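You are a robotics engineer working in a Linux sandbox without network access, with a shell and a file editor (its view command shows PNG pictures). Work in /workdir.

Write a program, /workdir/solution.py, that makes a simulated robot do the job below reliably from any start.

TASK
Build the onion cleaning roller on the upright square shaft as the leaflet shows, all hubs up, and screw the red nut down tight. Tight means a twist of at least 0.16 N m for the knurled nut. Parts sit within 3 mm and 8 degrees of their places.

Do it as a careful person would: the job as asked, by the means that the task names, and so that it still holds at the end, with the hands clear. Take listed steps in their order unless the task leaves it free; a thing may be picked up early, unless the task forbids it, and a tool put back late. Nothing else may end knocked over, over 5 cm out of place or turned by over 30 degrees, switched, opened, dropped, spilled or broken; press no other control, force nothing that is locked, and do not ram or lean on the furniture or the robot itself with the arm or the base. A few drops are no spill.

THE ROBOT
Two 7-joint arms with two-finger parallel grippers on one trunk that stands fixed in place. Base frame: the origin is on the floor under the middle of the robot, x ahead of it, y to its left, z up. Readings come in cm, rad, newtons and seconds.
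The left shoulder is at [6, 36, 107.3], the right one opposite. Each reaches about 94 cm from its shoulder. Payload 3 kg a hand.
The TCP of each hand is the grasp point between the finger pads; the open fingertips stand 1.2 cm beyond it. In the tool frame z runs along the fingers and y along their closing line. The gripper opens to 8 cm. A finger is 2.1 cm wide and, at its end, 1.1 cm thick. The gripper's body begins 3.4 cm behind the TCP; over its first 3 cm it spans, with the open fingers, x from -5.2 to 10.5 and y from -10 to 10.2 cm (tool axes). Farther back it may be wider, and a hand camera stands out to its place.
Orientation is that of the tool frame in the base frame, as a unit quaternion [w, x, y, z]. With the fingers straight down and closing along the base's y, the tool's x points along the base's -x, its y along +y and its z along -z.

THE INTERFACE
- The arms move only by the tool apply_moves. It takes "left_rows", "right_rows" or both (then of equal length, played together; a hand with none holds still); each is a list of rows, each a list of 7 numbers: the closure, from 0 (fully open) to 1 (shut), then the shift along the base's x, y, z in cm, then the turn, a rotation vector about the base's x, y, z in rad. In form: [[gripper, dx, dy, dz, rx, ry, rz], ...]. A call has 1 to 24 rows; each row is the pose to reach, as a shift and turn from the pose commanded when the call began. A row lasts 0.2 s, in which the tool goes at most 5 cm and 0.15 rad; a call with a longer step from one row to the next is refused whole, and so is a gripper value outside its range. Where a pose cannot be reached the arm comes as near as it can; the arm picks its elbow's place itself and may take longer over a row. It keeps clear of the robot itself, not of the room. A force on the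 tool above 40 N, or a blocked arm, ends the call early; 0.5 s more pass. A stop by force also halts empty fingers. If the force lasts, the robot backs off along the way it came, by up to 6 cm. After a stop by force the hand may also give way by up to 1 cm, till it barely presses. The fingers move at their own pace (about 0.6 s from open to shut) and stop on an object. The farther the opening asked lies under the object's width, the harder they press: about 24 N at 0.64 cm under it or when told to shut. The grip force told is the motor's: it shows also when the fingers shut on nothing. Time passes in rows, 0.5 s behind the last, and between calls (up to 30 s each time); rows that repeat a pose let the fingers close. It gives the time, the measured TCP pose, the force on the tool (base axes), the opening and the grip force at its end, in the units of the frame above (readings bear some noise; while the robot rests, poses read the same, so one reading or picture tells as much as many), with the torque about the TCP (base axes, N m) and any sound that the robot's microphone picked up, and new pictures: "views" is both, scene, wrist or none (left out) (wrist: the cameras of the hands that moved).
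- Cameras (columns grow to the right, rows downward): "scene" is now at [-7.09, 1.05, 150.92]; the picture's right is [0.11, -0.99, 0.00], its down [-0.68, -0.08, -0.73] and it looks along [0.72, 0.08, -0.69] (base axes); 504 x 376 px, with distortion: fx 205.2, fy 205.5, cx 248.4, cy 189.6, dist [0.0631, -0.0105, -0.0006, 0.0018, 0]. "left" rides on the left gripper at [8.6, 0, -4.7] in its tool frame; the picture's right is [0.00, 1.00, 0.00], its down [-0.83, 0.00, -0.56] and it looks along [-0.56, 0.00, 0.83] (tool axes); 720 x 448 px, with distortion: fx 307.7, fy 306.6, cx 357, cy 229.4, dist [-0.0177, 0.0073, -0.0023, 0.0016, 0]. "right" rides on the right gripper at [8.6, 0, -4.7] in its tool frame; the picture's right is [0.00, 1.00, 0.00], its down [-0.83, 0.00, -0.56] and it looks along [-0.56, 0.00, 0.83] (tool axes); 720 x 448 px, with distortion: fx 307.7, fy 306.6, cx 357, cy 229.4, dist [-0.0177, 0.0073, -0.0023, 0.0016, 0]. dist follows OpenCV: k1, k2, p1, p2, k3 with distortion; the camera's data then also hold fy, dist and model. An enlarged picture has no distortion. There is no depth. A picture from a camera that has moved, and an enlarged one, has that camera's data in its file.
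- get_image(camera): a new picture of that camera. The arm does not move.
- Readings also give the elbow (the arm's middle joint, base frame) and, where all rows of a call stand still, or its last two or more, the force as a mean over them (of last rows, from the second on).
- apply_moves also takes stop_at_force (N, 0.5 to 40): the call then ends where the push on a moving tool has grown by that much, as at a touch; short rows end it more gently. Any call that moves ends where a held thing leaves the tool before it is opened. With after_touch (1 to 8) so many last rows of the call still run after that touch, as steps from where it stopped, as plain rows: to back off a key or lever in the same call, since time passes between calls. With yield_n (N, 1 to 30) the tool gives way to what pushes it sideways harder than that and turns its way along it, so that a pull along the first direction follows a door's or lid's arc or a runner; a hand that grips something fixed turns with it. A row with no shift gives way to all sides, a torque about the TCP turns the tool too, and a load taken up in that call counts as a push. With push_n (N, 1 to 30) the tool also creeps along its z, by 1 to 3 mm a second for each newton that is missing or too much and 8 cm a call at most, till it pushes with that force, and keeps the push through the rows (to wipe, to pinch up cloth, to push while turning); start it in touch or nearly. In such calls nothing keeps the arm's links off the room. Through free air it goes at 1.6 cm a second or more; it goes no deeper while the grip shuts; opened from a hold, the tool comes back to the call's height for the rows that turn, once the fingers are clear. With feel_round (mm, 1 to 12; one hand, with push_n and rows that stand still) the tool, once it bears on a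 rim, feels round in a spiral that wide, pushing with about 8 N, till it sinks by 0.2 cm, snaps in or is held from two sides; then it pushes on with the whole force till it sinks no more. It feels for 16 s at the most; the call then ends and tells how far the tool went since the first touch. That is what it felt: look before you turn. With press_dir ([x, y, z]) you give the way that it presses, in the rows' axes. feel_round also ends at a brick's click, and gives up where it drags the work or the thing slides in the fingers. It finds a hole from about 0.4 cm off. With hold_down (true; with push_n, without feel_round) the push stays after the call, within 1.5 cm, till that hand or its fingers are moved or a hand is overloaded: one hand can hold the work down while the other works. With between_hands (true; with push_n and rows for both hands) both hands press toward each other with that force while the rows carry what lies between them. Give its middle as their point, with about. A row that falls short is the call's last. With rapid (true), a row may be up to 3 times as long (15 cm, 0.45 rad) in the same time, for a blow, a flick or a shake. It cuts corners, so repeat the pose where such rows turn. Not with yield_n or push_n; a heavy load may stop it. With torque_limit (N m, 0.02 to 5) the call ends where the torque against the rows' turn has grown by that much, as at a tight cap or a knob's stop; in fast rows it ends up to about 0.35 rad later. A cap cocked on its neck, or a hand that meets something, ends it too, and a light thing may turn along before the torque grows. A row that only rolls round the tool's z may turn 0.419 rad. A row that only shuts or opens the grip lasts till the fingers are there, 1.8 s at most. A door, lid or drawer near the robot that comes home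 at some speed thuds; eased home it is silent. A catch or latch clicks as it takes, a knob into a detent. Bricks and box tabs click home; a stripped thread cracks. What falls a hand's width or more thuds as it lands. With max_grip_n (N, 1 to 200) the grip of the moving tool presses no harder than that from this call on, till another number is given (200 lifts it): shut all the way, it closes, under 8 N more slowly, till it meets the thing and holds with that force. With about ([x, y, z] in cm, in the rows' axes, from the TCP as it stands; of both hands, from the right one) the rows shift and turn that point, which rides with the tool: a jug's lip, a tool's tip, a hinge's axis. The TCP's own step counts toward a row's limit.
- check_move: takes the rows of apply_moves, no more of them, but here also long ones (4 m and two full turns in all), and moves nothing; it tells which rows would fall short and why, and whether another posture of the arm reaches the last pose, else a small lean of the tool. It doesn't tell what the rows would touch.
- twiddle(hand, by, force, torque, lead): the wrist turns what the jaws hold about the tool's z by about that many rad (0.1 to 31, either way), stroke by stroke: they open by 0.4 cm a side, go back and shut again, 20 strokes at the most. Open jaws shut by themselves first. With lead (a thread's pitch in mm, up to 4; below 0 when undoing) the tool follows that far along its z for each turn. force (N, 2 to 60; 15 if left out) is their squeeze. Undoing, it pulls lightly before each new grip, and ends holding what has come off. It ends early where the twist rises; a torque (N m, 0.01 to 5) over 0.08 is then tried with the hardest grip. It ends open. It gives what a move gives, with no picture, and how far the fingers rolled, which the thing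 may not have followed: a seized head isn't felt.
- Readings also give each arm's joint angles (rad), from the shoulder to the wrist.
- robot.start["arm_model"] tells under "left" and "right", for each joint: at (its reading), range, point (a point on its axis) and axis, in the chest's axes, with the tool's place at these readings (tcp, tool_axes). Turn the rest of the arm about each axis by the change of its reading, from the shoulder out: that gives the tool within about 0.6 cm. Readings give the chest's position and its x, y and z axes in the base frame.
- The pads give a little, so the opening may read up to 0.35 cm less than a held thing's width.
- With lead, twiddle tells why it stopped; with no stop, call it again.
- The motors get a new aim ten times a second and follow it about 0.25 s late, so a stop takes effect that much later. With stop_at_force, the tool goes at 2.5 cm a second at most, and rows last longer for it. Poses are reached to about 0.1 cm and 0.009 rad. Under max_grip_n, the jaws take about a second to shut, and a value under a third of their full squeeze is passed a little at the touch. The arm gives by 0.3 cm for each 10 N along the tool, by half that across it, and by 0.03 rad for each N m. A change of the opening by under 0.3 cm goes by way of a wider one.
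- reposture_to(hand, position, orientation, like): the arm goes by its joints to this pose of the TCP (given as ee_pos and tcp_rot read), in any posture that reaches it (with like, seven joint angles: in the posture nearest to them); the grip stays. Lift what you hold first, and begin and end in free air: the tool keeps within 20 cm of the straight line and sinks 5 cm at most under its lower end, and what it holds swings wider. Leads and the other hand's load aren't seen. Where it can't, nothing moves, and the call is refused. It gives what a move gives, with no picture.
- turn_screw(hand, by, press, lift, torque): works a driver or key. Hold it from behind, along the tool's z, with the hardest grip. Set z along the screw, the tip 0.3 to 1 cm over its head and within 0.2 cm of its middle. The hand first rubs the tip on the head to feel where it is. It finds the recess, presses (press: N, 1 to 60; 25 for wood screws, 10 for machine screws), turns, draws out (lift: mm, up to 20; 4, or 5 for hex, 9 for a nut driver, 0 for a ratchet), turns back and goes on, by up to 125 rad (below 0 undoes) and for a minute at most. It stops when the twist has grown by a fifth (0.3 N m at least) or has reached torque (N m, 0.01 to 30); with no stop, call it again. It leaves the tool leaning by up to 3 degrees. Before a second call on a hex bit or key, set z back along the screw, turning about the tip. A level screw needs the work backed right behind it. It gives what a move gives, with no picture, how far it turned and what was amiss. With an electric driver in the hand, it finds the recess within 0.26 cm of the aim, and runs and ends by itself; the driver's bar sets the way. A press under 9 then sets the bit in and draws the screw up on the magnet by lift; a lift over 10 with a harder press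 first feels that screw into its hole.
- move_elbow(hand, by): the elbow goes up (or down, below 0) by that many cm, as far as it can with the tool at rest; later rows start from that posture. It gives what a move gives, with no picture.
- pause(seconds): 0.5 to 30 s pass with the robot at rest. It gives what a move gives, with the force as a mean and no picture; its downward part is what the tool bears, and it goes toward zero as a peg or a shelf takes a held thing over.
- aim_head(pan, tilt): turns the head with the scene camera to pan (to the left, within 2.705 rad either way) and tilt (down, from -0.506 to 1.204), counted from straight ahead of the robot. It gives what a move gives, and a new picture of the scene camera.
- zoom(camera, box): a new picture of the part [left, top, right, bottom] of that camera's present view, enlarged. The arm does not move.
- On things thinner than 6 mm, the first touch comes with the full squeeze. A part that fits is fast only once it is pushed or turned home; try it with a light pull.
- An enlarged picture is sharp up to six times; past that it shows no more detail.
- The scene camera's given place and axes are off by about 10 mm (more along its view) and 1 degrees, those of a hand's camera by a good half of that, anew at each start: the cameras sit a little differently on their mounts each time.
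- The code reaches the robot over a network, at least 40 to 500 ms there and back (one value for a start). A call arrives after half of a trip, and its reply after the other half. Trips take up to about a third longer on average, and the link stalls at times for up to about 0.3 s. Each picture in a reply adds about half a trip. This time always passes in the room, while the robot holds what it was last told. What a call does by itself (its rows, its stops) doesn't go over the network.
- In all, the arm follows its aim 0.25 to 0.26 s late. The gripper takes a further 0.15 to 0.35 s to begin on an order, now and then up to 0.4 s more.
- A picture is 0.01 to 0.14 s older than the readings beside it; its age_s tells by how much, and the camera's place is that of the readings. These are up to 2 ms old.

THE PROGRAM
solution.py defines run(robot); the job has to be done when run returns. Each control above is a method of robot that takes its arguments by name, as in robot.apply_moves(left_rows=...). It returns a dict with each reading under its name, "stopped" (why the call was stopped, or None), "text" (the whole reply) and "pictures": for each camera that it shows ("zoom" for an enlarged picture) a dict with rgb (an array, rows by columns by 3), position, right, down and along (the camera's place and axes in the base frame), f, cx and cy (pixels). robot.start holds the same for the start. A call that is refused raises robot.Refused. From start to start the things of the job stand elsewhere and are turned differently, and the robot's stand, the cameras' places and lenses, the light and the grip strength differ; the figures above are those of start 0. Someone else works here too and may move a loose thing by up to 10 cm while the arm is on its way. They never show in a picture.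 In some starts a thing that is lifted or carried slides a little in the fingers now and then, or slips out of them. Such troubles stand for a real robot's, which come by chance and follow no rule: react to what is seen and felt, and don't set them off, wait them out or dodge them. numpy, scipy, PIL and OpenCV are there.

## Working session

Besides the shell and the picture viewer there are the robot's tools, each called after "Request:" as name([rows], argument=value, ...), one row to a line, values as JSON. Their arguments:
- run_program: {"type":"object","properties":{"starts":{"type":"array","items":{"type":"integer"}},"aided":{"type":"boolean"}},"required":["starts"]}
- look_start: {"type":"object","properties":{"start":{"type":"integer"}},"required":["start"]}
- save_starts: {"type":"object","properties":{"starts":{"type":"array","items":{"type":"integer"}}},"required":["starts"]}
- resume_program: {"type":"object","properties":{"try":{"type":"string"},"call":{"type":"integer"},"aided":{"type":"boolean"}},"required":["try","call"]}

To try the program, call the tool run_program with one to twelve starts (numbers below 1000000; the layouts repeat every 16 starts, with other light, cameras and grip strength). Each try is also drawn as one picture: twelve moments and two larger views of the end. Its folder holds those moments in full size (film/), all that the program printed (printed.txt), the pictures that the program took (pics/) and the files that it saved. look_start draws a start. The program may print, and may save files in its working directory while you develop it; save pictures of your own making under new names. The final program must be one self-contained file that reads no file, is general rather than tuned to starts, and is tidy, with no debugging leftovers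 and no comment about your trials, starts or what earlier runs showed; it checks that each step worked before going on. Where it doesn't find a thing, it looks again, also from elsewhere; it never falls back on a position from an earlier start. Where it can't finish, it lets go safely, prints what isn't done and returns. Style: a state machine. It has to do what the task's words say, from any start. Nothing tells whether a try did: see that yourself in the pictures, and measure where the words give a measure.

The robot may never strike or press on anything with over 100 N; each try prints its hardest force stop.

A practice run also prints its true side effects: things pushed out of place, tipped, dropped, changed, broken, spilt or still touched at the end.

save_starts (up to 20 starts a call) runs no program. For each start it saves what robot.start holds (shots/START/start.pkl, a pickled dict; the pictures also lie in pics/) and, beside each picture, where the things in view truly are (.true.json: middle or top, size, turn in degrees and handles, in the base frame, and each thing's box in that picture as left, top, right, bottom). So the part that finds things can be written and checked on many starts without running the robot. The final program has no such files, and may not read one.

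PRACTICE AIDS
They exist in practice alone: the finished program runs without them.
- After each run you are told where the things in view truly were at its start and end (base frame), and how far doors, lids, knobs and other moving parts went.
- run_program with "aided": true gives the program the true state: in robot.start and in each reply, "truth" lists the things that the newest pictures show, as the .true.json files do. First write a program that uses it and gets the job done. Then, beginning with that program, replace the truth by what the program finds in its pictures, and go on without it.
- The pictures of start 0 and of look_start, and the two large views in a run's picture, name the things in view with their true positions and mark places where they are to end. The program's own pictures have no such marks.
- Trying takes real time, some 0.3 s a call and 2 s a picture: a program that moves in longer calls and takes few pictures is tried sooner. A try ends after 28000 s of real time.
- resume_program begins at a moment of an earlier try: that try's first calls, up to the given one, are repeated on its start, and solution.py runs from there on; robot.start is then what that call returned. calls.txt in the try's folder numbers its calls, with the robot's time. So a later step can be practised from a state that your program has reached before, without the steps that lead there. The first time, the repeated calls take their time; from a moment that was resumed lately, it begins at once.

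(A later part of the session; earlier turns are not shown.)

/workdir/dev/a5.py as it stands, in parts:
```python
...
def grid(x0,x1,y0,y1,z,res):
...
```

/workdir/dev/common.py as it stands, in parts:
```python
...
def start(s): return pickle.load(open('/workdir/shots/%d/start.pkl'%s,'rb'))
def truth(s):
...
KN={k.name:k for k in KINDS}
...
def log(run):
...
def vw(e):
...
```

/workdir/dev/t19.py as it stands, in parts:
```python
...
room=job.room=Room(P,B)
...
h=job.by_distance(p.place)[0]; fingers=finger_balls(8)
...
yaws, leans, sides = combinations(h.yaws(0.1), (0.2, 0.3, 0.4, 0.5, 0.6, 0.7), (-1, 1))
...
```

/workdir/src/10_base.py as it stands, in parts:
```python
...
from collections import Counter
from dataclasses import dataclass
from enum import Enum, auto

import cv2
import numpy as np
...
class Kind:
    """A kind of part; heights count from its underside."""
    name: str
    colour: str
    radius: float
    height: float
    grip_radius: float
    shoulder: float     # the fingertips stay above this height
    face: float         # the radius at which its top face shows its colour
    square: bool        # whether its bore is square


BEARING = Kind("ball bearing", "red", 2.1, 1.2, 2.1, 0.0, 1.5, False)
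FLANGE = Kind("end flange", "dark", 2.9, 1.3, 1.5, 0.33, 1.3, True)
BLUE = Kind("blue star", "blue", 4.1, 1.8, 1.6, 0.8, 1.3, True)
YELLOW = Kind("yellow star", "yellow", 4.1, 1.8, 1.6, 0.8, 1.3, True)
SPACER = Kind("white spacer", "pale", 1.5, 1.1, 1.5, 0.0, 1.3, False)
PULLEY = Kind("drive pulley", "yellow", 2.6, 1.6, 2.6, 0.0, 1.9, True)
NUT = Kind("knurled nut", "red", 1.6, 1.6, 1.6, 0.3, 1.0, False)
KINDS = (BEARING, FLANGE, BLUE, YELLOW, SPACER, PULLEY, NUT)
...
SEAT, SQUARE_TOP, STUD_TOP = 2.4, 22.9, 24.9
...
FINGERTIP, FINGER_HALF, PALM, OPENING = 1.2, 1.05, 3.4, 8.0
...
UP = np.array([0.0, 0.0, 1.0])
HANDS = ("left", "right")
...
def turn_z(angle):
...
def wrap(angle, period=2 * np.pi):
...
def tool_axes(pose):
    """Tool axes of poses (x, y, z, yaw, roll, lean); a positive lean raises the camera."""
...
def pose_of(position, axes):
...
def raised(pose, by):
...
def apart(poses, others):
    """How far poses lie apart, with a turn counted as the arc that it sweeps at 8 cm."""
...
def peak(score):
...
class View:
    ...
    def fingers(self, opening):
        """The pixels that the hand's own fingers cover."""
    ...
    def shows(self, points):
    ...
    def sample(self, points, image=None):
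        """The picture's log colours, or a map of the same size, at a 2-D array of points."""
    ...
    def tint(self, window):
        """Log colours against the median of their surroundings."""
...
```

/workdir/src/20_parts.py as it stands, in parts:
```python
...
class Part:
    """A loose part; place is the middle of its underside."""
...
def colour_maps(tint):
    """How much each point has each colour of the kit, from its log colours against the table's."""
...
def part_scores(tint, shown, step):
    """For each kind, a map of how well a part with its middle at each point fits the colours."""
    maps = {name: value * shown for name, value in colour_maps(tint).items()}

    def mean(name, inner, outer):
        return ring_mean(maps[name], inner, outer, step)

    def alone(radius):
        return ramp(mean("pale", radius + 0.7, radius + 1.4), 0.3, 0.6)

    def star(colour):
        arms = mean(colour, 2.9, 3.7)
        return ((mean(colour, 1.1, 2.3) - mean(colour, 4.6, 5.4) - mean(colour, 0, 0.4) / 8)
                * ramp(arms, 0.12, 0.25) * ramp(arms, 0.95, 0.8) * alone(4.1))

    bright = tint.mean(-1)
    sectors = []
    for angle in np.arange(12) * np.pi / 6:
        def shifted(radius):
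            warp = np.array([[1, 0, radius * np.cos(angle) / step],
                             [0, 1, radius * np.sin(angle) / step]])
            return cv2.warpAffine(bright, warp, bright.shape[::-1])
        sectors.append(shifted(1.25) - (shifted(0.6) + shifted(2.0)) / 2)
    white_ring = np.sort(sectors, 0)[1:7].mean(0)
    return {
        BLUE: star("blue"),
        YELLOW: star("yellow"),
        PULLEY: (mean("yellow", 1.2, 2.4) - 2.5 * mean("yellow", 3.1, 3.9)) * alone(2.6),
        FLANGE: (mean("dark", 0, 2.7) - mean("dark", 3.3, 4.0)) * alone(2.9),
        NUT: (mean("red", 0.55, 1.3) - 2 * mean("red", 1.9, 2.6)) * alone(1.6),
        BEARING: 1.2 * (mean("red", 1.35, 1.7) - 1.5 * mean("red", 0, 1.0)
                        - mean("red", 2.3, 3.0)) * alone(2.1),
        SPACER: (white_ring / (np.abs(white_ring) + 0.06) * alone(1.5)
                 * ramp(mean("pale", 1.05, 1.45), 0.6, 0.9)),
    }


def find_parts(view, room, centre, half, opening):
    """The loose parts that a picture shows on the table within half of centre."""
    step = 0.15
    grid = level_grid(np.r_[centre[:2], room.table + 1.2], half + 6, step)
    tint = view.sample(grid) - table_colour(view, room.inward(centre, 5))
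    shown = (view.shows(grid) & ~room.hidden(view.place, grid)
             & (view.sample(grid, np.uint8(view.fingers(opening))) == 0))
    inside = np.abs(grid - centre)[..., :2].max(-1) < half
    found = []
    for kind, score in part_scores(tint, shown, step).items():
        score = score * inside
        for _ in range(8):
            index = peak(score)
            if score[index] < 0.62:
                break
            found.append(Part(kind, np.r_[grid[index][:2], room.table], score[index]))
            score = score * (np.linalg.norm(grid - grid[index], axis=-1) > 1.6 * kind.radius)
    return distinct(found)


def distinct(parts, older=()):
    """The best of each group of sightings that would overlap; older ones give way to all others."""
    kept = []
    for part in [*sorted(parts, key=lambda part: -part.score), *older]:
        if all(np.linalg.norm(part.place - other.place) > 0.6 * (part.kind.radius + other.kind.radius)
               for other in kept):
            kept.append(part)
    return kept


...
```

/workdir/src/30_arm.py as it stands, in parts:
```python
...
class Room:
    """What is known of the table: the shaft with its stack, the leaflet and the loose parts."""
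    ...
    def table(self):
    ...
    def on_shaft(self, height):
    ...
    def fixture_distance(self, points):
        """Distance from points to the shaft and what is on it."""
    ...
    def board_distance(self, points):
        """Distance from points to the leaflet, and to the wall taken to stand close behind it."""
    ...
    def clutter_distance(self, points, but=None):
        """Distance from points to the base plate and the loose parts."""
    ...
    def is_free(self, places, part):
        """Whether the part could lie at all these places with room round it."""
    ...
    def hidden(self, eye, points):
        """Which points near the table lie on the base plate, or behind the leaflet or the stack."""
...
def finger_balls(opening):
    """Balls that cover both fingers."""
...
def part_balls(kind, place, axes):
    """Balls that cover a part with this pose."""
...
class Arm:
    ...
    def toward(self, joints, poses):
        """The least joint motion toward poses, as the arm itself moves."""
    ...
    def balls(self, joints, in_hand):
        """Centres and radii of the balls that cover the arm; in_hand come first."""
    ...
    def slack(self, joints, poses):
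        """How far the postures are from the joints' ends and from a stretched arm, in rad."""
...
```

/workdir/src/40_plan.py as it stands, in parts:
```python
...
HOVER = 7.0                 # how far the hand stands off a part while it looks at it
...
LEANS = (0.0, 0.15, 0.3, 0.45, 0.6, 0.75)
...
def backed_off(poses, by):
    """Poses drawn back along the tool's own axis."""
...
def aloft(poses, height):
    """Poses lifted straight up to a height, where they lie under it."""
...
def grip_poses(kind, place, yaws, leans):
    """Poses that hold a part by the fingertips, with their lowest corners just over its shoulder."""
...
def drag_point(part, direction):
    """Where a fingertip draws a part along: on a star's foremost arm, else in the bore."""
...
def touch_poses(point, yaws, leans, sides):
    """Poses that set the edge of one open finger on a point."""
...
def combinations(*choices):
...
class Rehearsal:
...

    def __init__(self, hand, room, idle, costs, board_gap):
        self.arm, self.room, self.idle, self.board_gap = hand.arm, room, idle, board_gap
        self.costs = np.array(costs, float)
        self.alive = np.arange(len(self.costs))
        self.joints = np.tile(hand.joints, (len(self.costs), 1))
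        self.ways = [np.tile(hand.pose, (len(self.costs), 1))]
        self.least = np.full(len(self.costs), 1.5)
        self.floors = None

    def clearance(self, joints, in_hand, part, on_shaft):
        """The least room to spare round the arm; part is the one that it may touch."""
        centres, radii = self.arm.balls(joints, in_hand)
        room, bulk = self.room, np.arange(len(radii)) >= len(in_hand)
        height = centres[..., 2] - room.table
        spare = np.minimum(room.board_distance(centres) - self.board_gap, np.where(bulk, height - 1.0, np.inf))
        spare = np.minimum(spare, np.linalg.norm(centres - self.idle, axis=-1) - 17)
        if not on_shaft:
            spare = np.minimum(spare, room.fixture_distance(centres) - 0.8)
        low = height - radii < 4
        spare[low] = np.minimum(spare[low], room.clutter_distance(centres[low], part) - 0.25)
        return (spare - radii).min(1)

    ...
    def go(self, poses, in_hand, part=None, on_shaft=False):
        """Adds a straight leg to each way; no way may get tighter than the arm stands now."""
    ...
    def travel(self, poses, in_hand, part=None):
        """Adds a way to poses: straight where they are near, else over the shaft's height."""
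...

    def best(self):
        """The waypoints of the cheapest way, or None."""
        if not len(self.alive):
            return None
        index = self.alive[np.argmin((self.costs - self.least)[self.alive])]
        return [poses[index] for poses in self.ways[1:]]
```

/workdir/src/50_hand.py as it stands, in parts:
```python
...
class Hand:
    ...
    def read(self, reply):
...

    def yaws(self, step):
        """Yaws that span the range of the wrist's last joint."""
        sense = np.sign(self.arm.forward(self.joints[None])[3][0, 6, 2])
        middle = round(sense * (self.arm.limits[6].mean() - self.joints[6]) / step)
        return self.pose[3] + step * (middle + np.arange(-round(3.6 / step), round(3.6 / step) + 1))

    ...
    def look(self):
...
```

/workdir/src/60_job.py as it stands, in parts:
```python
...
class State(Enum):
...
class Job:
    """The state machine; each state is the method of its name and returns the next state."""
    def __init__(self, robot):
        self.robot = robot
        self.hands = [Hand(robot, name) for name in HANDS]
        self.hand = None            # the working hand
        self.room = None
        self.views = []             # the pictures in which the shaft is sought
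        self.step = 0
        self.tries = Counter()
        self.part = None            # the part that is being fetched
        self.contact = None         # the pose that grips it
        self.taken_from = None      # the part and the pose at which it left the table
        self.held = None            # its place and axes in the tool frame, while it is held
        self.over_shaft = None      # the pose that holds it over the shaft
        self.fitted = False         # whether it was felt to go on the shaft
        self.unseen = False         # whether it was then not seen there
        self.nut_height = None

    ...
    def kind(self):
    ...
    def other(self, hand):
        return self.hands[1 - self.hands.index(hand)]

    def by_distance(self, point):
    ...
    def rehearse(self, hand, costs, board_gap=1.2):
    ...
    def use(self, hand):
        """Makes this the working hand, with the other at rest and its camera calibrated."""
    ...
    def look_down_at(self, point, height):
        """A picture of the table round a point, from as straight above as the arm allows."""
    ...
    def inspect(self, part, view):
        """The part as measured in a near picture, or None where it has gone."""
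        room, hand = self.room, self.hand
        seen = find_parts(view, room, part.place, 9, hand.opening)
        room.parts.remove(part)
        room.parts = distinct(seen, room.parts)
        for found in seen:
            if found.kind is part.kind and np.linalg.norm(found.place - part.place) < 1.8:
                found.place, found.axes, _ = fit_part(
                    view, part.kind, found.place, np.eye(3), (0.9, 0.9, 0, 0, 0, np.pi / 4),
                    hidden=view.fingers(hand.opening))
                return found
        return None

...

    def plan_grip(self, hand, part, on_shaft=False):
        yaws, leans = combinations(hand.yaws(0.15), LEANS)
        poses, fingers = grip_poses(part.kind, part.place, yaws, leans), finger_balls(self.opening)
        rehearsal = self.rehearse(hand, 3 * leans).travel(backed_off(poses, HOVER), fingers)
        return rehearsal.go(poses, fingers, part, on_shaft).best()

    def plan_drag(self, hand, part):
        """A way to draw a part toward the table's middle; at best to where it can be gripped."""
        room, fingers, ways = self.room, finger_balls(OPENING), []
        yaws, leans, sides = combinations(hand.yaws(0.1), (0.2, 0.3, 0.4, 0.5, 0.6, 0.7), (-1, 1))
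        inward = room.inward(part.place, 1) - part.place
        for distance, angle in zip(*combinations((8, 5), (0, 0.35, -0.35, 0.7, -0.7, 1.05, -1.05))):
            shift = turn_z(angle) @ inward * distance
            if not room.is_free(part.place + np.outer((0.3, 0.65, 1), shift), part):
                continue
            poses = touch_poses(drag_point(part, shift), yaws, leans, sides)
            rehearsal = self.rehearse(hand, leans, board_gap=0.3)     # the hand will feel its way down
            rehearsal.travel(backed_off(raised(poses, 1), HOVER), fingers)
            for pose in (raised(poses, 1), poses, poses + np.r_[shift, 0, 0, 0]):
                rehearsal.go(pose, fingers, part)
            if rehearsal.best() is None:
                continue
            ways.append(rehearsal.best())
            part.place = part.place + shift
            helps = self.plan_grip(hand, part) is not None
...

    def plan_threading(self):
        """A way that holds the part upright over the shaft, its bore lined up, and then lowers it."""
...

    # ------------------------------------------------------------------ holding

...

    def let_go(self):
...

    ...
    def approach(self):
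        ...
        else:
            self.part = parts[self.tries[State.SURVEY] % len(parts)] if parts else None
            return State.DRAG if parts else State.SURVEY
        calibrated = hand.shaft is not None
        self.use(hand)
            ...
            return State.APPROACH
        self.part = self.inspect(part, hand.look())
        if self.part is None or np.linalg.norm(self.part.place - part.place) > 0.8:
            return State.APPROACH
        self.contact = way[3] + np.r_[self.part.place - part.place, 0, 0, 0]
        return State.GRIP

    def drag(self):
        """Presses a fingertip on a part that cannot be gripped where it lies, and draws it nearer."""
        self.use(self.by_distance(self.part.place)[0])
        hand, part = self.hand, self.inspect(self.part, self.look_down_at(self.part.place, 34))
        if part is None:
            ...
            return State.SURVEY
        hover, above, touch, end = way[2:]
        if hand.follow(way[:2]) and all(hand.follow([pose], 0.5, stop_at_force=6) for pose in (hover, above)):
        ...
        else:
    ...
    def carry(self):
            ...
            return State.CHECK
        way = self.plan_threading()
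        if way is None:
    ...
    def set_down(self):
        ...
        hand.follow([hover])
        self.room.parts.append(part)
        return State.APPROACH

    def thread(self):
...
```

```bash
cd /workdir/dev && cat >> t19.py <<'E'
print()
shift=turn_z(-.7)@inward*8
poses = touch_poses(drag_point(p, shift), yaws, leans, sides)
re = job.rehearse(h, leans, board_gap=0.3)
hov=backed_off(raised(poses, 1), HOVER)
for pose,pp in ((aloft(hov,104.4),None),(hov,None),(raised(poses, 1),p), (poses,p)): re.go(pose, fingers, pp)
for i in re.alive:
    J=re.joints[i][None]
    for d in np.linspace(0,1,9):
        P_=(poses[i]+np.r_[shift*d,0,0,0])[None]
        J=h.arm.toward(h.arm.toward(J,P_),P_); c,rad=h.arm.balls(J,fingers); c=c[0]
        B_=room.board_distance(c)-rad; F=room.fixture_distance(c)-rad; C=room.clutter_distance(c,p)-rad; T=(c[:,2]-74-rad)[16:]
        print(P_[0],sides[i],'slack',h.arm.slack(J,P_),'board %.1f(%d) fix %.1f(%d) clut %.1f(%d) tab %.1f'%(B_.min(),B_.argmin(),F.min(),F.argmin(),C.min(),C.argmin(),T.min()),J[0])
print(h.arm.limits.T)
E
python3 t19.py | tail -22
```

```text
5 -1.4 [1.86 4.64 0.  ] True [1.95 2.88 0.6 ] [73, 25, 0, 0, 0]

[ 91.78 -35.63  76.06   3.3    0.     0.4 ] 1 slack [0.09] board 0.9(51) fix 6.8(60) clut 0.9(12) tab 3.0 [-0.1   1.41  0.22  0.71 -0.19  0.64 -3.28]
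[ 91.47 -34.68  76.06   3.3    0.     0.4 ] 1 slack [0.15] board 1.0(42) fix 6.1(59) clut 0.1(8) tab 3.0 [-0.09  1.38  0.21  0.77 -0.19  0.61 -3.25]
[ 91.15 -33.73  76.06   3.3    0.     0.4 ] 1 slack [0.2] board 1.3(42) fix 5.4(59) clut -0.7(8) tab 3.0 [-0.08  1.35  0.21  0.82 -0.2   0.59 -3.23]
[ 90.84 -32.78  76.06   3.3    0.     0.4 ] 1 slack [0.24] board 1.6(41) fix 4.6(59) clut -1.0(0) tab 3.0 [-0.07  1.33  0.2   0.86 -0.2   0.57 -3.21]
[ 90.53 -31.83  76.06   3.3    0.     0.4 ] 1 slack [0.28] board 1.9(41) fix 3.8(59) clut -1.1(0) tab 3.0 [-0.06  1.31  0.19  0.9  -0.21  0.55 -3.19]
[ 90.21 -30.88  76.06   3.3    0.     0.4 ] 1 slack [0.31] board 2.1(40) fix 3.1(59) clut -1.1(0) tab 3.0 [-0.05  1.29  0.19  0.93 -0.21  0.53 -3.18]
[ 89.9  -29.93  76.06   3.3    0.     0.4 ] 1 slack [0.33] board 2.5(40) fix 2.3(59) clut -1.1(0) tab 3.0 [-0.04  1.28  0.18  0.96 -0.21  0.52 -3.16]
[ 89.58 -28.98  76.06   3.3    0.     0.4 ] 1 slack [0.34] board 3.0(40) fix 1.5(59) clut -1.1(0) tab 3.0 [-0.03  1.27  0.18  0.99 -0.22  0.51 -3.14]
[ 89.27 -28.03  76.06   3.3    0.     0.4 ] 1 slack [0.36] board 3.5(40) fix 0.7(59) clut -0.9(4) tab 3.0 [-0.01  1.25  0.17  1.01 -0.22  0.49 -3.12]
[ 91.33 -35.69  76.06   3.4    0.     0.4 ] 1 slack [0.11] board 0.7(51) fix 7.4(60) clut 1.2(8) tab 3.0 [-0.12  1.38  0.23  0.77 -0.15  0.62 -3.41]
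[ 91.01 -34.74  76.06   3.4    0.     0.4 ] 1 slack [0.13] board 1.3(51) fix 6.6(59) clut 0.4(8) tab 3.0 [-0.11  1.35  0.23  0.83 -0.15  0.59 -3.39]
[ 90.7  -33.79  76.06   3.4    0.     0.4 ] 1 slack [0.15] board 1.5(42) fix 5.8(59) clut -0.5(8) tab 3.0 [-0.1   1.33  0.22  0.87 -0.15  0.57 -3.38]
[ 90.39 -32.84  76.06   3.4    0.     0.4 ] 1 slack [0.17] board 1.8(42) fix 5.0(59) clut -0.7(4) tab 3.0 [-0.09  1.31  0.22  0.91 -0.16  0.55 -3.36]
[ 90.07 -31.89  76.06   3.4    0.     0.4 ] 1 slack [0.19] board 2.1(41) fix 4.2(59) clut -0.9(4) tab 3.0 [-0.08  1.29  0.21  0.94 -0.16  0.53 -3.34]
[ 89.76 -30.94  76.06   3.4    0.     0.4 ] 1 slack [0.21] board 2.4(40) fix 3.5(59) clut -0.9(4) tab 3.0 [-0.07  1.27  0.21  0.97 -0.16  0.52 -3.32]
[ 89.45 -29.99  76.06   3.4    0.     0.4 ] 1 slack [0.22] board 2.7(40) fix 2.7(59) clut -0.9(4) tab 3.0 [-0.06  1.26  0.2   1.   -0.17  0.5  -3.3 ]
[ 89.13 -29.04  76.06   3.4    0.     0.4 ] 1 slack [0.24] board 3.1(40) fix 1.9(59) clut -0.9(4) tab 3.0 [-0.05  1.25  0.2   1.03 -0.17  0.49 -3.29]
[ 88.82 -28.09  76.06   3.4    0.     0.4 ] 1 slack [0.26] board 3.6(40) fix 1.1(59) clut -0.7(8) tab 3.0 [-0.03  1.23  0.19  1.05 -0.17  0.48 -3.27]
[[-2.86 -1.73 -2.86  0.1  -2.86 -0.58 -3.65]
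 [ 2.86  1.73  2.86  3.04  2.86  3.12  2.08]]
```

Request:
look_start(start=14)

```text
t: 0.0
left_ee_pos: [48.04, 6.6, 120.53]
left_tcp_rot: [0.0, 0.0, 1.0, 0.0]
left_wrist_force: [-0.1, 0.1, -0.9]
left_wrist_torque: [-0.02, 0.02, 0.0]
left_gripper_width: 8.01
left_grasp_force: 0.0
left_joint angles: [0.475, -0.155, 0.124, 1.901, 0.019, 1.396, 0.595]
left_elbow: [8.57, 33.62, 139.64]
right_ee_pos: [49.04, -38.39, 118.82]
right_tcp_rot: [0.0, 0.0, 1.0, 0.0]
right_wrist_force: [-0.3, -1.3, 0.5]
right_wrist_torque: [-0.02, -0.02, 0.01]
right_gripper_width: 8.04
right_grasp_force: 0.1
right_joint angles: [-0.026, -0.408, -0.024, 2.192, -0.01, 1.358, -0.047]
right_elbow: [0.84, -36.08, 139.55]
chest position: [0.01, -0.0, 107.31]
chest axes: [[1.0, 0.0, 0.0], [0.0, 1.0, 0.0], [0.0, 0.0, 1.0]]
head pan, tilt: [-0.298, 0.841]
pictures: runs/013_start14/pics/000_scene.png, runs/013_start14/pics/000_right.png, runs/013_start14/pics/000_left.png
```

```bash
cd /workdir/dev && cat > t20.py <<'E'
from common import *
import collections
runs=sys.argv[1:] or ['008_start0','010_start1','010_start5','010_start8','012_start8']
res=collections.defaultdict(list); errs=collections.defaultdict(list)
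for run in runs:
  for e in log(run):
    if e['f']=='find_parts' and e['truth']:
        v=vw(e); room=Room(e['foot'],e['board']); room.yaw=e['yaw']; room.stack=e['stack']; room.stack_radius=e['stack_radius']
        c,half,op=e['args']
        out=find_parts(v,room,c,half,op)
        T=[t for t in e['truth'] if t['name'] in KN and t['centre'][2]<75.3]
        mode='far' if half>20 else 'near'
        for p in out:
            m=[t for t in T if t['name']==p.kind.name and np.linalg.norm(np.array(t['centre'][:2])-p.place[:2])<2]
            if not m: print('FALSE',run,e['n'],p.kind.name,p.place,round(p.score,2))
            else: errs[mode,p.kind.name].append(np.linalg.norm(np.array(m[0]['centre'][:2])-p.place[:2]))
        for t in T:
            P=np.r_[t['centre'][:2],74.]; k=KN[t['name']]
            if np.abs(P-c)[:2].max()>(half-1 if half>20 else 2.5): continue
            ring=part_balls(k,P,np.eye(3))[:,:3]; ring=(ring-P)*[1.5,1.5,1]+P; ring=ring[None]
            if not (v.shows(ring)&~room.hidden(v.place,ring)&(v.sample(ring,np.uint8(v.fingers(op)))==0)).all(): continue
            m=[p for p in out if p.kind is k and np.linalg.norm(P-p.place)<2]
            res[mode,k.name].append(m[0].score if m else 0)
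            if not m: print('MISS',run,e['n'],mode,k.name,P)
for k in sorted(res): print(k,len(res[k]),np.sort(res[k])[:5],'err med %.2f max %.2f'%(np.median(errs[k]),max(errs[k])))
E
time python3 t20.py
```

```text
Traceback (most recent call last):
  File "/workdir/dev/t20.py", line 9, in <module>
    c,half,op=e['args']
    ^^^^^^^^^
ValueError: too many values to unpack (expected 3)

real	0m1.315s
user	0m1.102s
sys	0m0.186s
```

```bash
cd /workdir/dev && sed -i "s/c,half,op=e\['args'\]/c,half,op=e['args'][0],e['args'][1],e['opening']/" t20.py && time python3 t20.py
```

```text
FALSE 008_start0 42 end flange [ 78.14 -15.21  74.04] 0.7
FALSE 008_start0 119 blue star [72.14 33.69 74.09] 0.74
FALSE 008_start0 136 end flange [ 78.61 -15.31  74.04] 0.72
FALSE 010_start1 64 end flange [ 78.85 -14.1   74.  ] 0.64
FALSE 010_start1 75 end flange [108.08  19.91  73.99] 0.65
MISS 012_start8 259 near end flange [ 80.1 -17.5  74. ]
('far', 'ball bearing') 27 [1.03 1.06 1.07 1.08 1.09] err med 0.11 max 0.23
('far', 'blue star') 27 [0.86 0.88 0.88 0.88 0.89] err med 0.22 max 1.71
('far', 'drive pulley') 6 [1. 1. 1. 1. 1.] err med 0.10 max 0.14
('far', 'end flange') 26 [0.97 0.99 0.99 1.   1.  ] err med 0.45 max 1.19
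('far', 'knurled nut') 7 [1. 1. 1. 1. 1.] err med 0.11 max 0.19
('far', 'white spacer') 47 [0.9  0.91 0.91 0.91 0.91] err med 0.12 max 0.27
('far', 'yellow star') 9 [0.93 0.94 0.95 0.96 0.96] err med 0.20 max 1.47
('near', 'ball bearing') 9 [1.13 1.15 1.15 1.16 1.17] err med 0.13 max 0.43
('near', 'blue star') 11 [0.79 0.82 0.83 0.85 0.86] err med 0.23 max 0.37
('near', 'drive pulley') 3 [1. 1. 1.] err med 0.17 max 0.17
('near', 'end flange') 13 [0.   0.7  0.7  0.71 0.72] err med 0.79 max 1.77
('near', 'knurled nut') 3 [0.98 0.99 1.  ] err med 0.14 max 0.20
('near', 'white spacer') 17 [0.92 0.92 0.92 0.92 0.92] err med 0.36 max 0.56
('near', 'yellow star') 8 [0.82 0.88 0.9  0.9  0.9 ] err med 0.19 max 0.32
real	0m41.923s
user	0m42.190s
sys	0m0.929s
```

```bash
cd /workdir && python3 - <<'E'
import re
p='src/20_parts.py'; s=open(p).read()
s=s.replace('''    maps = {name: value * shown for name, value in colour_maps(tint).items()}

    def mean''','''    bright = tint.mean(-1)
    dim = np.where(shown, -bright, np.median(-bright[shown]) if shown.any() else 0)
    shade = cv2.medianBlur(np.uint8(np.clip(dim, 0, 0.35) * 500), int(13 / step) | 1) / np.float32(500)
    maps = {name: value * shown for name, value in colour_maps(tint + shade[..., None]).items()}

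    def mean''')
s=s.replace('''    bright = tint.mean(-1)
    sectors = []''','''    sectors = []''')
s=s.replace('''(mean("dark", 0, 2.7) - mean("dark", 3.3, 4.0))''','''(mean("dark", 0, 3.0) - mean("dark", 3.3, 4.0))''')
s=s.replace('''            found.append(Part(kind, np.r_[grid[index][:2], room.table], score[index]))
''','''            ray = grid[index] - view.place
            place = view.place + ray * (room.table + kind.waist - view.place[2]) / ray[2]
            found.append(Part(kind, place - UP * kind.waist, score[index]))
''')
open(p,'w').write(s)
p='src/10_base.py'; s=open(p).read()
s=s.replace('''    face: float         # the radius''','''    waist: float        # the height of the outline that is seen from above
    face: float         # the radius''')
s=s.replace('2.1, 0.0, 1.5, False','2.1, 0.0, 1.2, 1.5, False').replace('1.5, 0.33, 1.3, True','1.5, 0.33, 0.3, 1.3, True').replace('1.6, 0.8, 1.3, True','1.6, 0.8, 0.9, 1.3, True').replace('1.5, 0.0, 1.3, False','1.5, 0.0, 1.0, 1.3, False').replace('2.6, 0.0, 1.9, True','2.6, 0.0, 1.1, 1.9, True').replace('1.6, 0.3, 1.0, False','1.6, 0.3, 1.1, 1.0, False')
open(p,'w').write(s)
E
cd dev; time python3 t20.py
```

```text
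('far', 'ball bearing') 27 [1.03 1.06 1.07 1.08 1.09] err med 0.11 max 0.23
('far', 'blue star') 27 [0.86 0.88 0.88 0.88 0.89] err med 0.16 max 1.51
('far', 'drive pulley') 6 [1. 1. 1. 1. 1.] err med 0.10 max 0.13
('far', 'end flange') 26 [0.79 0.85 0.85 0.85 0.86] err med 0.12 max 0.35
('far', 'knurled nut') 7 [1. 1. 1. 1. 1.] err med 0.13 max 0.22
('far', 'white spacer') 47 [0.9  0.91 0.91 0.91 0.91] err med 0.13 max 1.70
('far', 'yellow star') 9 [0.93 0.94 0.95 0.96 0.96] err med 0.16 max 1.25
('near', 'ball bearing') 9 [1.13 1.15 1.15 1.16 1.17] err med 0.15 max 0.29
('near', 'blue star') 11 [0.79 0.82 0.83 0.85 0.86] err med 0.12 max 1.87
('near', 'drive pulley') 3 [1. 1. 1.] err med 0.17 max 0.21
('near', 'end flange') 13 [0.81 0.83 0.83 0.83 0.83] err med 0.26 max 0.37
('near', 'knurled nut') 3 [0.98 0.99 1.  ] err med 0.09 max 1.06
('near', 'white spacer') 17 [0.92 0.92 0.92 0.92 0.92] err med 0.22 max 0.42
('near', 'yellow star') 8 [0.82 0.88 0.9  0.9  0.9 ] err med 0.07 max 0.18
real	0m46.586s
user	0m46.196s
sys	0m1.069s
```

```bash
cd /workdir && python3 - <<'E'
p='src/20_parts.py'; s=open(p).read()
old=s[s.index("    inside = np.abs(grid - centre)"):s.index("def distinct")]
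new='''    found = []
    for kind, score in part_scores(tint, shown, step).items():
        while score.max() > 0.62:
            spot = grid[peak(score)]
            place = spot + (spot - view.place) * (1.2 - kind.waist) / (view.place[2] - spot[2])
            if np.abs(place - centre)[:2].max() < half:
                found.append(Part(kind, np.r_[place[:2], room.table], score.max()))
            score = score * (np.linalg.norm(grid - spot, axis=-1) > 1.6 * kind.radius)
    return distinct(found)


'''
s=s.replace(old,new); open(p,'w').write(s)

p='src/60_job.py'; s=open(p).read()
s=s.replace('''            self.part = parts[self.tries[State.SURVEY] % len(parts)] if parts else None
            return State.DRAG if parts else State.SURVEY
''','''            return self.draw_nearer(parts) if parts else State.SURVEY
''')
old=s[s.index('''        self.use(self.by_distance(self.part.place)[0])
        hand, part = self.hand, self.inspect'''):s.index("        hover, above, touch, end = way[2:]")]
new='''        part = self.to_drag.pop(0)
        self.use(self.by_distance(part.place)[0])
        hand, part = self.hand, self.inspect(part, self.look_down_at(part.place, 34))
        if part is None:
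            return State.APPROACH
        way = self.plan_drag(hand, part)
        if way is None:
            return State.DRAG if self.to_drag else State.SURVEY
'''
s=s.replace(old,new)
s=s.replace('''        room.parts.remove(part)
        room.parts = distinct(seen, room.parts)
''','''        room.parts = distinct(seen, [other for other in room.parts if other is not part])
''')
s=s.replace('''    def plan_threading(self):''','''    def draw_nearer(self, parts):
        """Lists what to drag: these parts, and failing that the neighbours that may be in the way."""
        others = sorted((other for other in self.room.parts if other not in parts),
                        key=lambda other: np.linalg.norm(other.place - parts[0].place))
        self.to_drag = parts + others[:2]
        return State.DRAG

    def plan_threading(self):''')
s=s.replace('''        self.room.parts.append(part)
        return State.APPROACH
''','''        self.room.parts.append(part)
        return self.draw_nearer([part]) if contact[5] > 0.2 else State.APPROACH
''')
s=s.replace('''        self.contact = None         # the pose that grips it
''','''        self.to_drag = []           # the parts that may be dragged to bring one within reach
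        self.contact = None         # the pose that grips it
''')
open(p,'w').write(s)
E
cat > dev/mock.py <<'E'
"""Kinematic dry run of the state machine: mock.py [jitter seed] layouts"""
from common import *
L=pickle.load(open('/workdir/dev/layouts.pkl','rb'))
class R: pass
def dry(s,seed=0):
    r=R(); r.start=start(s); job=Job(r); P,B=L[s]; P=P.copy(); P[2]=74; B=B.copy(); B[2]=74
    rng=np.random.default_rng(seed*100+s)
    room=job.room=Room(P,B); room.yaw=rng.uniform(-.1,.1) if seed else 0
    true=[Part(KN[t['name']],np.r_[t['centre'][:2],74.],1,turn_z(np.radians(t['yaw']))) for t in truth(s)]
    if seed:
        room.parts=true
        for p in true:
            p.axes=turn_z(rng.uniform(0,7))
            for _ in range(20):
                q=p.place+np.r_[rng.uniform(-4,4,2),0]
                if room.is_free(q[None],p) and np.linalg.norm(q-P)>10: p.place=q; break
    worst=[9,9]; out=[]
    for h in job.hands:
        h.shaft=P,room.yaw
        def play(poses,h=h,**o):
            for p in poses:
                J=h.joints[None]
                for _ in range(2): J=h.arm.toward(J,p[None])
                h.joints=J[0]; c,rad=h.arm.balls(J,finger_balls(h.opening))
                b=(room.board_distance(c)-rad).min(); sl=h.arm.slack(J,p[None])[0]
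                if b<-0.05 or sl<-.11: out.append('!%s:%s(b%.1f s%.2f)'%(job._s,h.name[0],b,sl)) if not out or not out[-1].startswith('!') else 0
                worst[0]=min(worst[0],b); worst[1]=min(worst[1],sl)
            if 'push_n' in o and job._s=='drag': job._t.place=job._t.place+(poses[-1]-h.pose)[:3]; out.append('by%s'%(poses[-1]-h.pose)[:2].round(1))
            h.pose=h.measured=np.array(poses[-1]); h.opening=OPENING*(1-h.closure)
            if h.closure==1: h.opening=2*job.kind.grip_radius-.1
            return True
        h.play=play; h.look=lambda:None
    def inspect(part,view):
        t=min(true,key=lambda t:np.linalg.norm(t.place-part.place)); job._t=t
        n=Part(t.kind,t.place.copy(),1,t.axes); room.parts=distinct([n],[p for p in room.parts if p is not part]); return n
    job.inspect=inspect; job.measure_held=lambda:None
    def survey():
        deep, wide = ((0, 21), (-10, 27), (10, 29))[(job.tries[State.SURVEY] - 1) % 3]
        for side in (-1,0,1):
            spot=room.middle + deep * room.back + side * wide * np.cross(room.back, UP)
            job.use(job.by_distance(spot)[0]); job.look_down_at(spot,42)
        room.parts=[Part(t.kind,t.place.copy(),1) for t in true]; return State.APPROACH
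    job.survey=survey
    def fos():
        true.remove(job._t); return Part(job.kind,room.on_shaft(job.seat),axes=np.eye(3))
    job.find_on_shaft=fos
    def tighten(): job.fitted=True; job.let_go(); return State.CHECK
    job.tighten=tighten
    for st in State:
        n=st.name.lower()
        if hasattr(job,n):
            def g(f=getattr(job,n),n=n):
                job._s=n
                if n in('drag','set_down') or n=='survey' and job.step: out.append('%s%d%s'%(n.upper(),job.step,job.to_drag[0].place[:2].round() if n=='drag' else ''))
                if n=='grip' and job.contact[5]>.35: out.append('%d:%s%.2f'%(job.step,job.part.place[:2].round(),job.contact[5]))
                return f()
            setattr(job,n,g)
    t0=time.time(); job._s='start'; job.use(job.by_distance(P)[0])
    try: job.run(State.SURVEY); res='ok'
    except Stuck as e: res='**STUCK %d %s**'%(job.step,e)
    print(s,seed,res,round(time.time()-t0),np.array(worst),' '.join(out),flush=True)
if __name__=='__main__':
    for a in sys.argv[1:]:
        dry(*map(int,a.split(':')))
E
cd dev; (OMP_NUM_THREADS=1 timeout 560 python3 mock.py 14 0 1 2 3 4 5 6 > /tmp/m1.txt 2>&1 &  OMP_NUM_THREADS=1 timeout 560 python3 mock.py 8 7 9 10 11 12 13 15 > /tmp/m2.txt 2>&1; wait); cat /tmp/m1.txt /tmp/m2.txt
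```

```text
14 0 **STUCK 8 drag did not succeed** 59 [0.45 0.02] DRAG4[ 90. -11.] by[-4.9  1.1] DRAG8[ 93. -44.] DRAG8[ 92. -25.] by[-8. -0.] DRAG8[ 93. -44.] DRAG8[ 84. -25.] by[-5. -0.] DRAG8[ 93. -44.] DRAG8[ 79. -25.] by[-5. -0.] DRAG8[ 93. -44.] DRAG8[ 74. -25.] by[-2.5 -4.4]
0 0 ok 18 [1.68 0.02] 
1 0 ok 24 [ 1.34 -1.  ] !approach:r(b43.3 s-1.00)
2 0 ok 24 [2.55 0.13] 
3 0 ok 21 [1.98 0.13] 8:[92. 30.]0.45 14:[ 92. -26.]0.45
4 0 ok 22 [2.5  0.12] DRAG14[ 91. -24.] by[-5.8  5.5]
5 0 ok 18 [2.65 0.06] 
6 0 ok 15 [2.09 0.15] 6:[80. 11.]0.45
8 0 ok 29 [ 0.64 -0.04] DRAG8[94. 31.] by[-7.7 -2.1] 14:[ 90. -26.]0.60 SET_DOWN14 DRAG14[ 90. -26.] by[-3.6  3.4] 14:[ 87. -22.]0.60
7 0 ok 18 [2.94 0.14] 8:[92. 33.]0.45 14:[ 90. -27.]0.45
9 0 ok 21 [1.36 0.03] 2:[81.  7.]0.60 8:[92. 34.]0.45
10 0 ok 20 [2.4  0.18] 8:[92. 33.]0.45
11 0 ok 25 [1.36 0.06] 1:[81. -2.]0.45 8:[93. 34.]0.45
12 0 ok 23 [1.43 0.02] 1:[79. -2.]0.45
13 0 ok 21 [1.68 0.02] 8:[91. 31.]0.60 14:[ 88. -26.]0.60
15 0 **STUCK 5 grip did not succeed** 18 [2.87 0.38] 1:[80.  8.]0.60 SET_DOWN5 SET_DOWN5 SET_DOWN5 SET_DOWN5 SET_DOWN5 SET_DOWN5 SET_DOWN5 SET_DOWN5
```

```bash
cd /workdir && python3 - <<'E'
p='src/40_plan.py'; s=open(p).read()
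old=s[s.index("    def __init__(self, hand, room, idle, costs, board_gap):"):s.index("    def clearance(self")]
new='''    def __init__(self, hand, room, idle, costs, board_gap):
        self.arm, self.room, self.idle, self.board_gap = hand.arm, room, idle, board_gap
        self.costs = np.array(costs, float)
        self.alive = np.arange(len(self.costs))
        self.joints = np.tile(hand.joints, (len(self.costs), 1))
        self.ways = [np.tile(hand.pose, (len(self.costs), 1))]
        self.least = np.full(len(self.costs), 1.5)
        self.floors = None

'''
s=s.replace(old,new)
old=s[s.index("    def best(self):"):]
new='''    def ranked(self):
        """The ways that are left, the cheapest first, each as its waypoints and its last posture."""
        for index in self.alive[np.argsort((self.costs - self.least)[self.alive])]:
            yield [poses[index] for poses in self.ways[1:]], self.joints[index]

    def best(self):
        """The waypoints of the cheapest way, or None."""
        return next((way for way, _ in self.ranked()), None)
'''
s=s.replace(old,new); open(p,'w').write(s)

p='src/50_hand.py'; s=open(p).read()
s=s.replace('''    def yaws(self, step):''','''    def imagined(self, pose, joints):
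        """This hand as it would stand at the end of a way, to plan on from there."""
        hand = copy(self)
        hand.pose, hand.joints = pose, joints
        return hand

    def yaws(self, step):''')
open(p,'w').write(s)
p='src/10_base.py'; s=open(p).read()
s=s.replace('from dataclasses import','from copy import copy\nfrom dataclasses import').replace('from enum import Enum, auto\n','from enum import Enum, auto\nfrom itertools import islice\n')
open(p,'w').write(s)

p='src/60_job.py'; s=open(p).read()
s=s.replace('''        return self.hands[1 - self.hands.index(hand)]''','''        return self.hands[1 - HANDS.index(hand.name)]''')
old=s[s.index("    def plan_grip(self"):s.index("    def plan_drag(self")]
new='''    def plan_grip(self, hand, part, on_shaft=False):
        """A way to a grip on the part from which the hand can go on to thread it, or None."""
        yaws, leans = combinations(hand.yaws(0.15), LEANS)
        poses, fingers = grip_poses(part.kind, part.place, yaws, leans), finger_balls(self.opening)
        rehearsal = self.rehearse(hand, 3 * leans).travel(backed_off(poses, HOVER), fingers)
        rehearsal.go(poses, fingers, part, on_shaft)
        for way, joints in islice(rehearsal.ranked(), 10):
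            if on_shaft or self.can_thread(hand.imagined(way[-1], joints), part):
                return way
        return None

    def can_thread(self, hand, part):
        """Whether the hand, once it has gripped the part where it stands, can take it to the shaft."""
        tool = tool_axes(hand.pose)
        held = (part.place - hand.pose[:3]) @ tool, tool.T @ (np.eye(3) if part.axes is None else part.axes)
        return self.plan_threading(hand, held, part) is not None

'''
s=s.replace(old,new)
old=s[s.index("    def plan_threading(self):"):s.index("    # ------------------------------------------------------------------ holding")]
new='''    def plan_threading(self, hand, held, part=None):
        """A way that holds the part upright over the shaft, its bore lined up, and then lowers it.

        part is given while it still lies on the table.
        """
        kind, (place, axes) = self.kind, held
        now = tool_axes(hand.pose) @ axes
        square = kind.square and (part is None or part.axes is not None)
        first, count = (self.room.yaw, 4) if square else (np.arctan2(now[1, 0], now[0, 0]), 16)
        tools = turn_z(first + np.arange(count) * 2 * np.pi / count) @ axes.T
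        poses = np.array([pose_of(self.room.on_shaft(STUD_TOP + 2) - tool @ place, tool) for tool in tools])
        poses[:, 3] = hand.pose[3] + wrap(poses[:, 3] - hand.pose[3])
        poses = np.concatenate([poses + [0, 0, 0, turns * 2 * np.pi, 0, 0] for turns in (-1, 0, 1)])
        poses = poses[np.abs(poses[:, 3] - hand.yaws(0.1).mean()) < 3.7]
        rehearsal = self.rehearse(hand, -2.0 * (apart(poses, hand.pose) < 3))
        in_hand = np.r_[finger_balls(2 * kind.grip_radius), part_balls(kind, place, axes)]
        if part is not None:
            rehearsal.go(backed_off(hand.pose, HOVER / 2), in_hand, part)
        rehearsal.travel(poses, in_hand, part)
        return rehearsal.go(raised(poses, -6.5), in_hand, on_shaft=True).best()

'''
s=s.replace(old,new)
s=s.replace("way = self.plan_threading()","way = self.plan_threading(hand, self.held)")
old=s[s.index("        self.part = self.inspect(part, hand.look())"):s.index("    def drag(self):")]
new='''        self.part = self.inspect(part, hand.look())
        way = None if self.part is None else self.plan_grip(hand, self.part)
        if way is None or apart(way[2], hand.pose) > 2.5:
            return State.APPROACH
        self.contact = way[3]
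        return State.GRIP

'''
s=s.replace(old,new)
open(p,'w').write(s)
E
sed -n '/def approach/,/def drag/p' src/60_job.py
```

```text
    def approach(self):
        """Chooses a part and a way to it, goes over it and measures it."""
        parts = sorted((part for part in self.room.parts if part.kind is self.kind),
                       key=lambda part: np.linalg.norm(part.place - self.room.foot))
        for part, hand in ((part, hand) for part in parts for hand in self.by_distance(part.place)):
            way = self.plan_grip(hand, part)
            if way is not None:
                break
        else:
            return self.draw_nearer(parts) if parts else State.SURVEY
        calibrated = hand.shaft is not None
        self.use(hand)
        hand.aim_fingers(self.opening)
        if not (calibrated and hand.follow(way[:3])):
            return State.APPROACH
        self.part = self.inspect(part, hand.look())
        way = None if self.part is None else self.plan_grip(hand, self.part)
        if way is None or apart(way[2], hand.pose) > 2.5:
            return State.APPROACH
        self.contact = way[3]
        return State.GRIP

    def drag(self):
```

```bash
cd /workdir && python3 - <<'E'
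p='src/50_hand.py'; s=open(p).read()
old=s[s.index("    def imagined"):s.index("    def yaws")]
new='''    def imagined(self, pose, joints):
        """This hand as it would stand at a pose, in a posture near the given one."""
        hand = copy(self)
        for _ in range(3):
            joints = self.arm.toward(joints[None], pose[None])[0]
        hand.pose, hand.joints = pose, joints
        return hand

'''
s=s.replace(old,new); open(p,'w').write(s)
p='src/60_job.py'; s=open(p).read()
s=s.replace("self.can_thread(hand.imagined(way[-1], joints), part)","self.can_thread(hand, joints, way[-1], part)")
old=s[s.index("    def can_thread"):s.index("    def plan_drag(self")]
new='''    def can_thread(self, hand, joints, contact, part):
        """Whether the hand, having gripped the part at contact, can take it to the shaft."""
        tool, axes = tool_axes(contact), np.eye(3) if part.axes is None else part.axes
        held = (part.place - contact[:3]) @ tool, tool.T @ axes
        lifted = hand.imagined(backed_off(contact, HOVER / 2), joints)
        return self.plan_threading(lifted, held, part) is not None

'''
s=s.replace(old,new)
s=s.replace('''        if part is not None:
            rehearsal.go(backed_off(hand.pose, HOVER / 2), in_hand, part)
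''','')
old=s[s.index("        self.part = self.inspect(part, hand.look())"):s.index("    def drag(self):")]
new='''        self.part = self.inspect(part, hand.look())
        if self.part is None or np.linalg.norm(self.part.place - part.place) > 0.8:
            return State.APPROACH
        self.contact = way[3] + np.r_[self.part.place - part.place, 0, 0, 0]
        return State.GRIP if self.can_thread(hand, hand.joints, self.contact, self.part) else State.APPROACH

'''
s=s.replace(old,new)
open(p,'w').write(s)
E
cd dev; sed -i "s/if n=='grip' and job.contact\[5\]>.35/if n=='approach' and job.tries[State.APPROACH]>1: out.append('A%d'%job.step)\n                if n=='grip' and job.contact[5]>.35/" mock.py
(OMP_NUM_THREADS=1 timeout 560 python3 mock.py 15 1 > /tmp/m1.txt 2>&1 &  OMP_NUM_THREADS=1 timeout 560 python3 mock.py 8 4 > /tmp/m2.txt 2>&1; wait); cat /tmp/m1.txt /tmp/m2.txt; python3 -c "
from common import *
for t in truth(15): print(t['name'],t['centre'])
print(pickle.load(open('layouts.pkl','rb'))[15])"
```

```text
15 0 ok 55 [2.71 0.1 ] 1:[80.  8.]0.60 8:[90. 44.]0.60 15:[ 74. -18.]0.60
1 0 ok 36 [ 1.34 -1.  ] !approach:r(b43.3 s-1.00)
8 0 ok 45 [ 0.68 -1.  ] DRAG8[94. 31.] by[-7.7 -2.1] A8 DRAG14[ 90. -26.] by[-3.6  3.4] A14 14:[ 87. -22.]0.60 !check:r(b42.5 s-1.00)
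4 0 ok 33 [2.5  0.12] DRAG14[ 91. -24.] by[-5.8  5.5] A14
ball bearing [69.3, 2.6, 74.6]
end flange [80.1, 7.9, 74.6]
blue star [63.0, 27.5, 74.9]
white spacer [61.0, 3.9, 74.5]
yellow star [63.6, 39.0, 74.9]
white spacer [58.9, -2.2, 74.5]
blue star [75.5, 41.2, 74.9]
white spacer [58.4, -9.5, 74.5]
yellow star [90.2, 43.9, 74.9]
white spacer [59.2, -18.6, 74.5]
blue star [74.9, 25.2, 74.9]
end flange [78.1, -4.6, 74.6]
ball bearing [70.5, -9.1, 74.6]
white spacer [68.5, -16.4, 74.5]
drive pulley [86.5, -18.0, 74.8]
knurled nut [74.4, -17.6, 74.8]
(array([67., 14., 74.]), array([86.  , 14.  , 74.  ,  0.05]))
```

```bash
cd /workdir/dev; sed -i "s/if b<-0.05 or sl<-.11: out.append/if os.environ.get('V') and (b<-0.05 or sl<-.11): print(job._s,job.step,h.name,p,J[0],h.arm.forward(J)[0][0])\n                if b<-0.05 or sl<-.11: out.append/" mock.py; V=1 python3 mock.py 1 | head -20
```

```text
approach 10 right [ 55.5  -16.   110.9    0.55   0.     0.  ] [-0.9  -0.27  1.2   2.05  0.28  1.19 -0.38] [ 55.28 -15.74 111.82]
1 0 ok 32 [ 1.34 -1.  ] !approach:r(b43.3 s-1.00)
```

```bash
cd /workdir/dev; cat > t21.py <<'E'
from common import *
import mock
_pd=Job.plan_drag
def pd(self,h,p):
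    r=_pd(self,h,p)
    if p.place[1]<-42:
        room=self.room; fingers=finger_balls(8)
        print('pose',h.pose,h.joints,r is not None)
        inward=room.inward(p.place,1)-p.place
        yaws, leans, sides = combinations(h.yaws(0.1), (0.2, 0.3, 0.4, 0.5, 0.6, 0.7), (-1, 1))
        for distance, angle in zip(*combinations((5,), (-0.7,-1.05))):
            shift = turn_z(angle) @ inward * distance
            free=room.is_free(p.place + np.outer((0.3, 0.65, 1), shift), p)
            poses = touch_poses(drag_point(p, shift), yaws, leans, sides)
            re = self.rehearse(h, leans, board_gap=0.3); n=[]
            hov=backed_off(raised(poses, 1), HOVER)
            for pose,pp in ((aloft(h.pose,104.4),None),(aloft(hov,104.4),None),(hov,None),(raised(poses, 1),p), (poses,p), (poses + np.r_[shift, 0, 0, 0],p)):
                re.go(pose, fingers, pp); n.append(len(re.alive))
                if pp is None: al=re.alive.copy()
            print(distance,angle,shift,free,drag_point(p,shift)-p.place,n, [(round(yaws[i],1),leans[i],sides[i]) for i in al if sides[i]==1 and leans[i]==.4])
    return r
Job.plan_drag=pd
mock.dry(14)
E
python3 t21.py
```

```text
pose [ 86.52 -38.4  101.01   2.45   0.     0.3 ] [-0.22  0.83  0.38  1.09 -0.54  1.07 -2.22] False
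5 -0.7 [-1.57  4.75  0.  ] True [-0.66  3.42  0.6 ] [876, 78, 38, 0, 0, 0] [(np.float64(2.7), np.float64(0.4), np.int64(1)), (np.float64(2.8), np.float64(0.4), np.int64(1)), (np.float64(2.9), np.float64(0.4), np.int64(1)), (np.float64(3.0), np.float64(0.4), np.int64(1)), (np.float64(3.1), np.float64(0.4), np.int64(1))]
5 -1.05 [0.16 5.   0.  ] True [-0.66  3.42  0.6 ] [876, 78, 38, 0, 0, 0] [(np.float64(2.7), np.float64(0.4), np.int64(1)), (np.float64(2.8), np.float64(0.4), np.int64(1)), (np.float64(2.9), np.float64(0.4), np.int64(1)), (np.float64(3.0), np.float64(0.4), np.int64(1)), (np.float64(3.1), np.float64(0.4), np.int64(1))]
pose [ 79.51 -29.02  83.7    3.25   0.     0.3 ] [-0.34  0.85  0.49  1.62 -0.68  0.52 -2.75] False
5 -0.7 [-1.57  4.75  0.  ] True [-0.66  3.42  0.6 ] [0, 0, 0, 0, 0, 0] []
5 -1.05 [0.16 5.   0.  ] True [-0.66  3.42  0.6 ] [0, 0, 0, 0, 0, 0] []
pose [ 74.86 -28.91  83.82   3.15   0.     0.2 ] [-0.36  0.75  0.5   1.76 -0.63  0.57 -2.65] False
5 -0.7 [-1.57  4.75  0.  ] True [-0.66  3.42  0.6 ] [876, 69, 38, 0, 0, 0] [(np.float64(2.7), np.float64(0.4), np.int64(1)), (np.float64(2.8), np.float64(0.4), np.int64(1)), (np.float64(2.9), np.float64(0.4), np.int64(1)), (np.float64(3.0), np.float64(0.4), np.int64(1)), (np.float64(3.1), np.float64(0.4), np.int64(1))]
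5 -1.05 [0.16 5.   0.  ] True [-0.66  3.42  0.6 ] [876, 69, 38, 0, 0, 0] [(np.float64(2.7), np.float64(0.4), np.int64(1)), (np.float64(2.8), np.float64(0.4), np.int64(1)), (np.float64(2.9), np.float64(0.4), np.int64(1)), (np.float64(3.0), np.float64(0.4), np.int64(1)), (np.float64(3.1), np.float64(0.4), np.int64(1))]
pose [ 86.52 -38.4  101.01   2.45   0.     0.3 ] [-0.28  0.85  0.48  1.09 -0.62  1.1  -2.19] False
5 -0.7 [-1.57  4.75  0.  ] True [-0.66  3.42  0.6 ] [876, 72, 37, 0, 0, 0] [(np.float64(2.7), np.float64(0.4), np.int64(1)), (np.float64(2.8), np.float64(0.4), np.int64(1)), (np.float64(2.9), np.float64(0.4), np.int64(1)), (np.float64(3.0), np.float64(0.4), np.int64(1)), (np.float64(3.1), np.float64(0.4), np.int64(1))]
5 -1.05 [0.16 5.   0.  ] True [-0.66  3.42  0.6 ] [876, 72, 37, 0, 0, 0] [(np.float64(2.7), np.float64(0.4), np.int64(1)), (np.float64(2.8), np.float64(0.4), np.int64(1)), (np.float64(2.9), np.float64(0.4), np.int64(1)), (np.float64(3.0), np.float64(0.4), np.int64(1)), (np.float64(3.1), np.float64(0.4), np.int64(1))]
14 0 **STUCK 8 drag did not succeed** 73 [0.45 0.02] DRAG4[ 90. -11.] by[-4.9  1.1] A4 DRAG8[ 93. -44.] DRAG8[ 92. -25.] by[-8. -0.] A8 DRAG8[ 93. -44.] DRAG8[ 84. -25.] by[-5. -0.] A8 DRAG8[ 93. -44.] DRAG8[ 79. -25.] by[-5. -0.] A8 DRAG8[ 93. -44.] DRAG8[ 74. -25.] by[-2.5 -4.4] A8
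```

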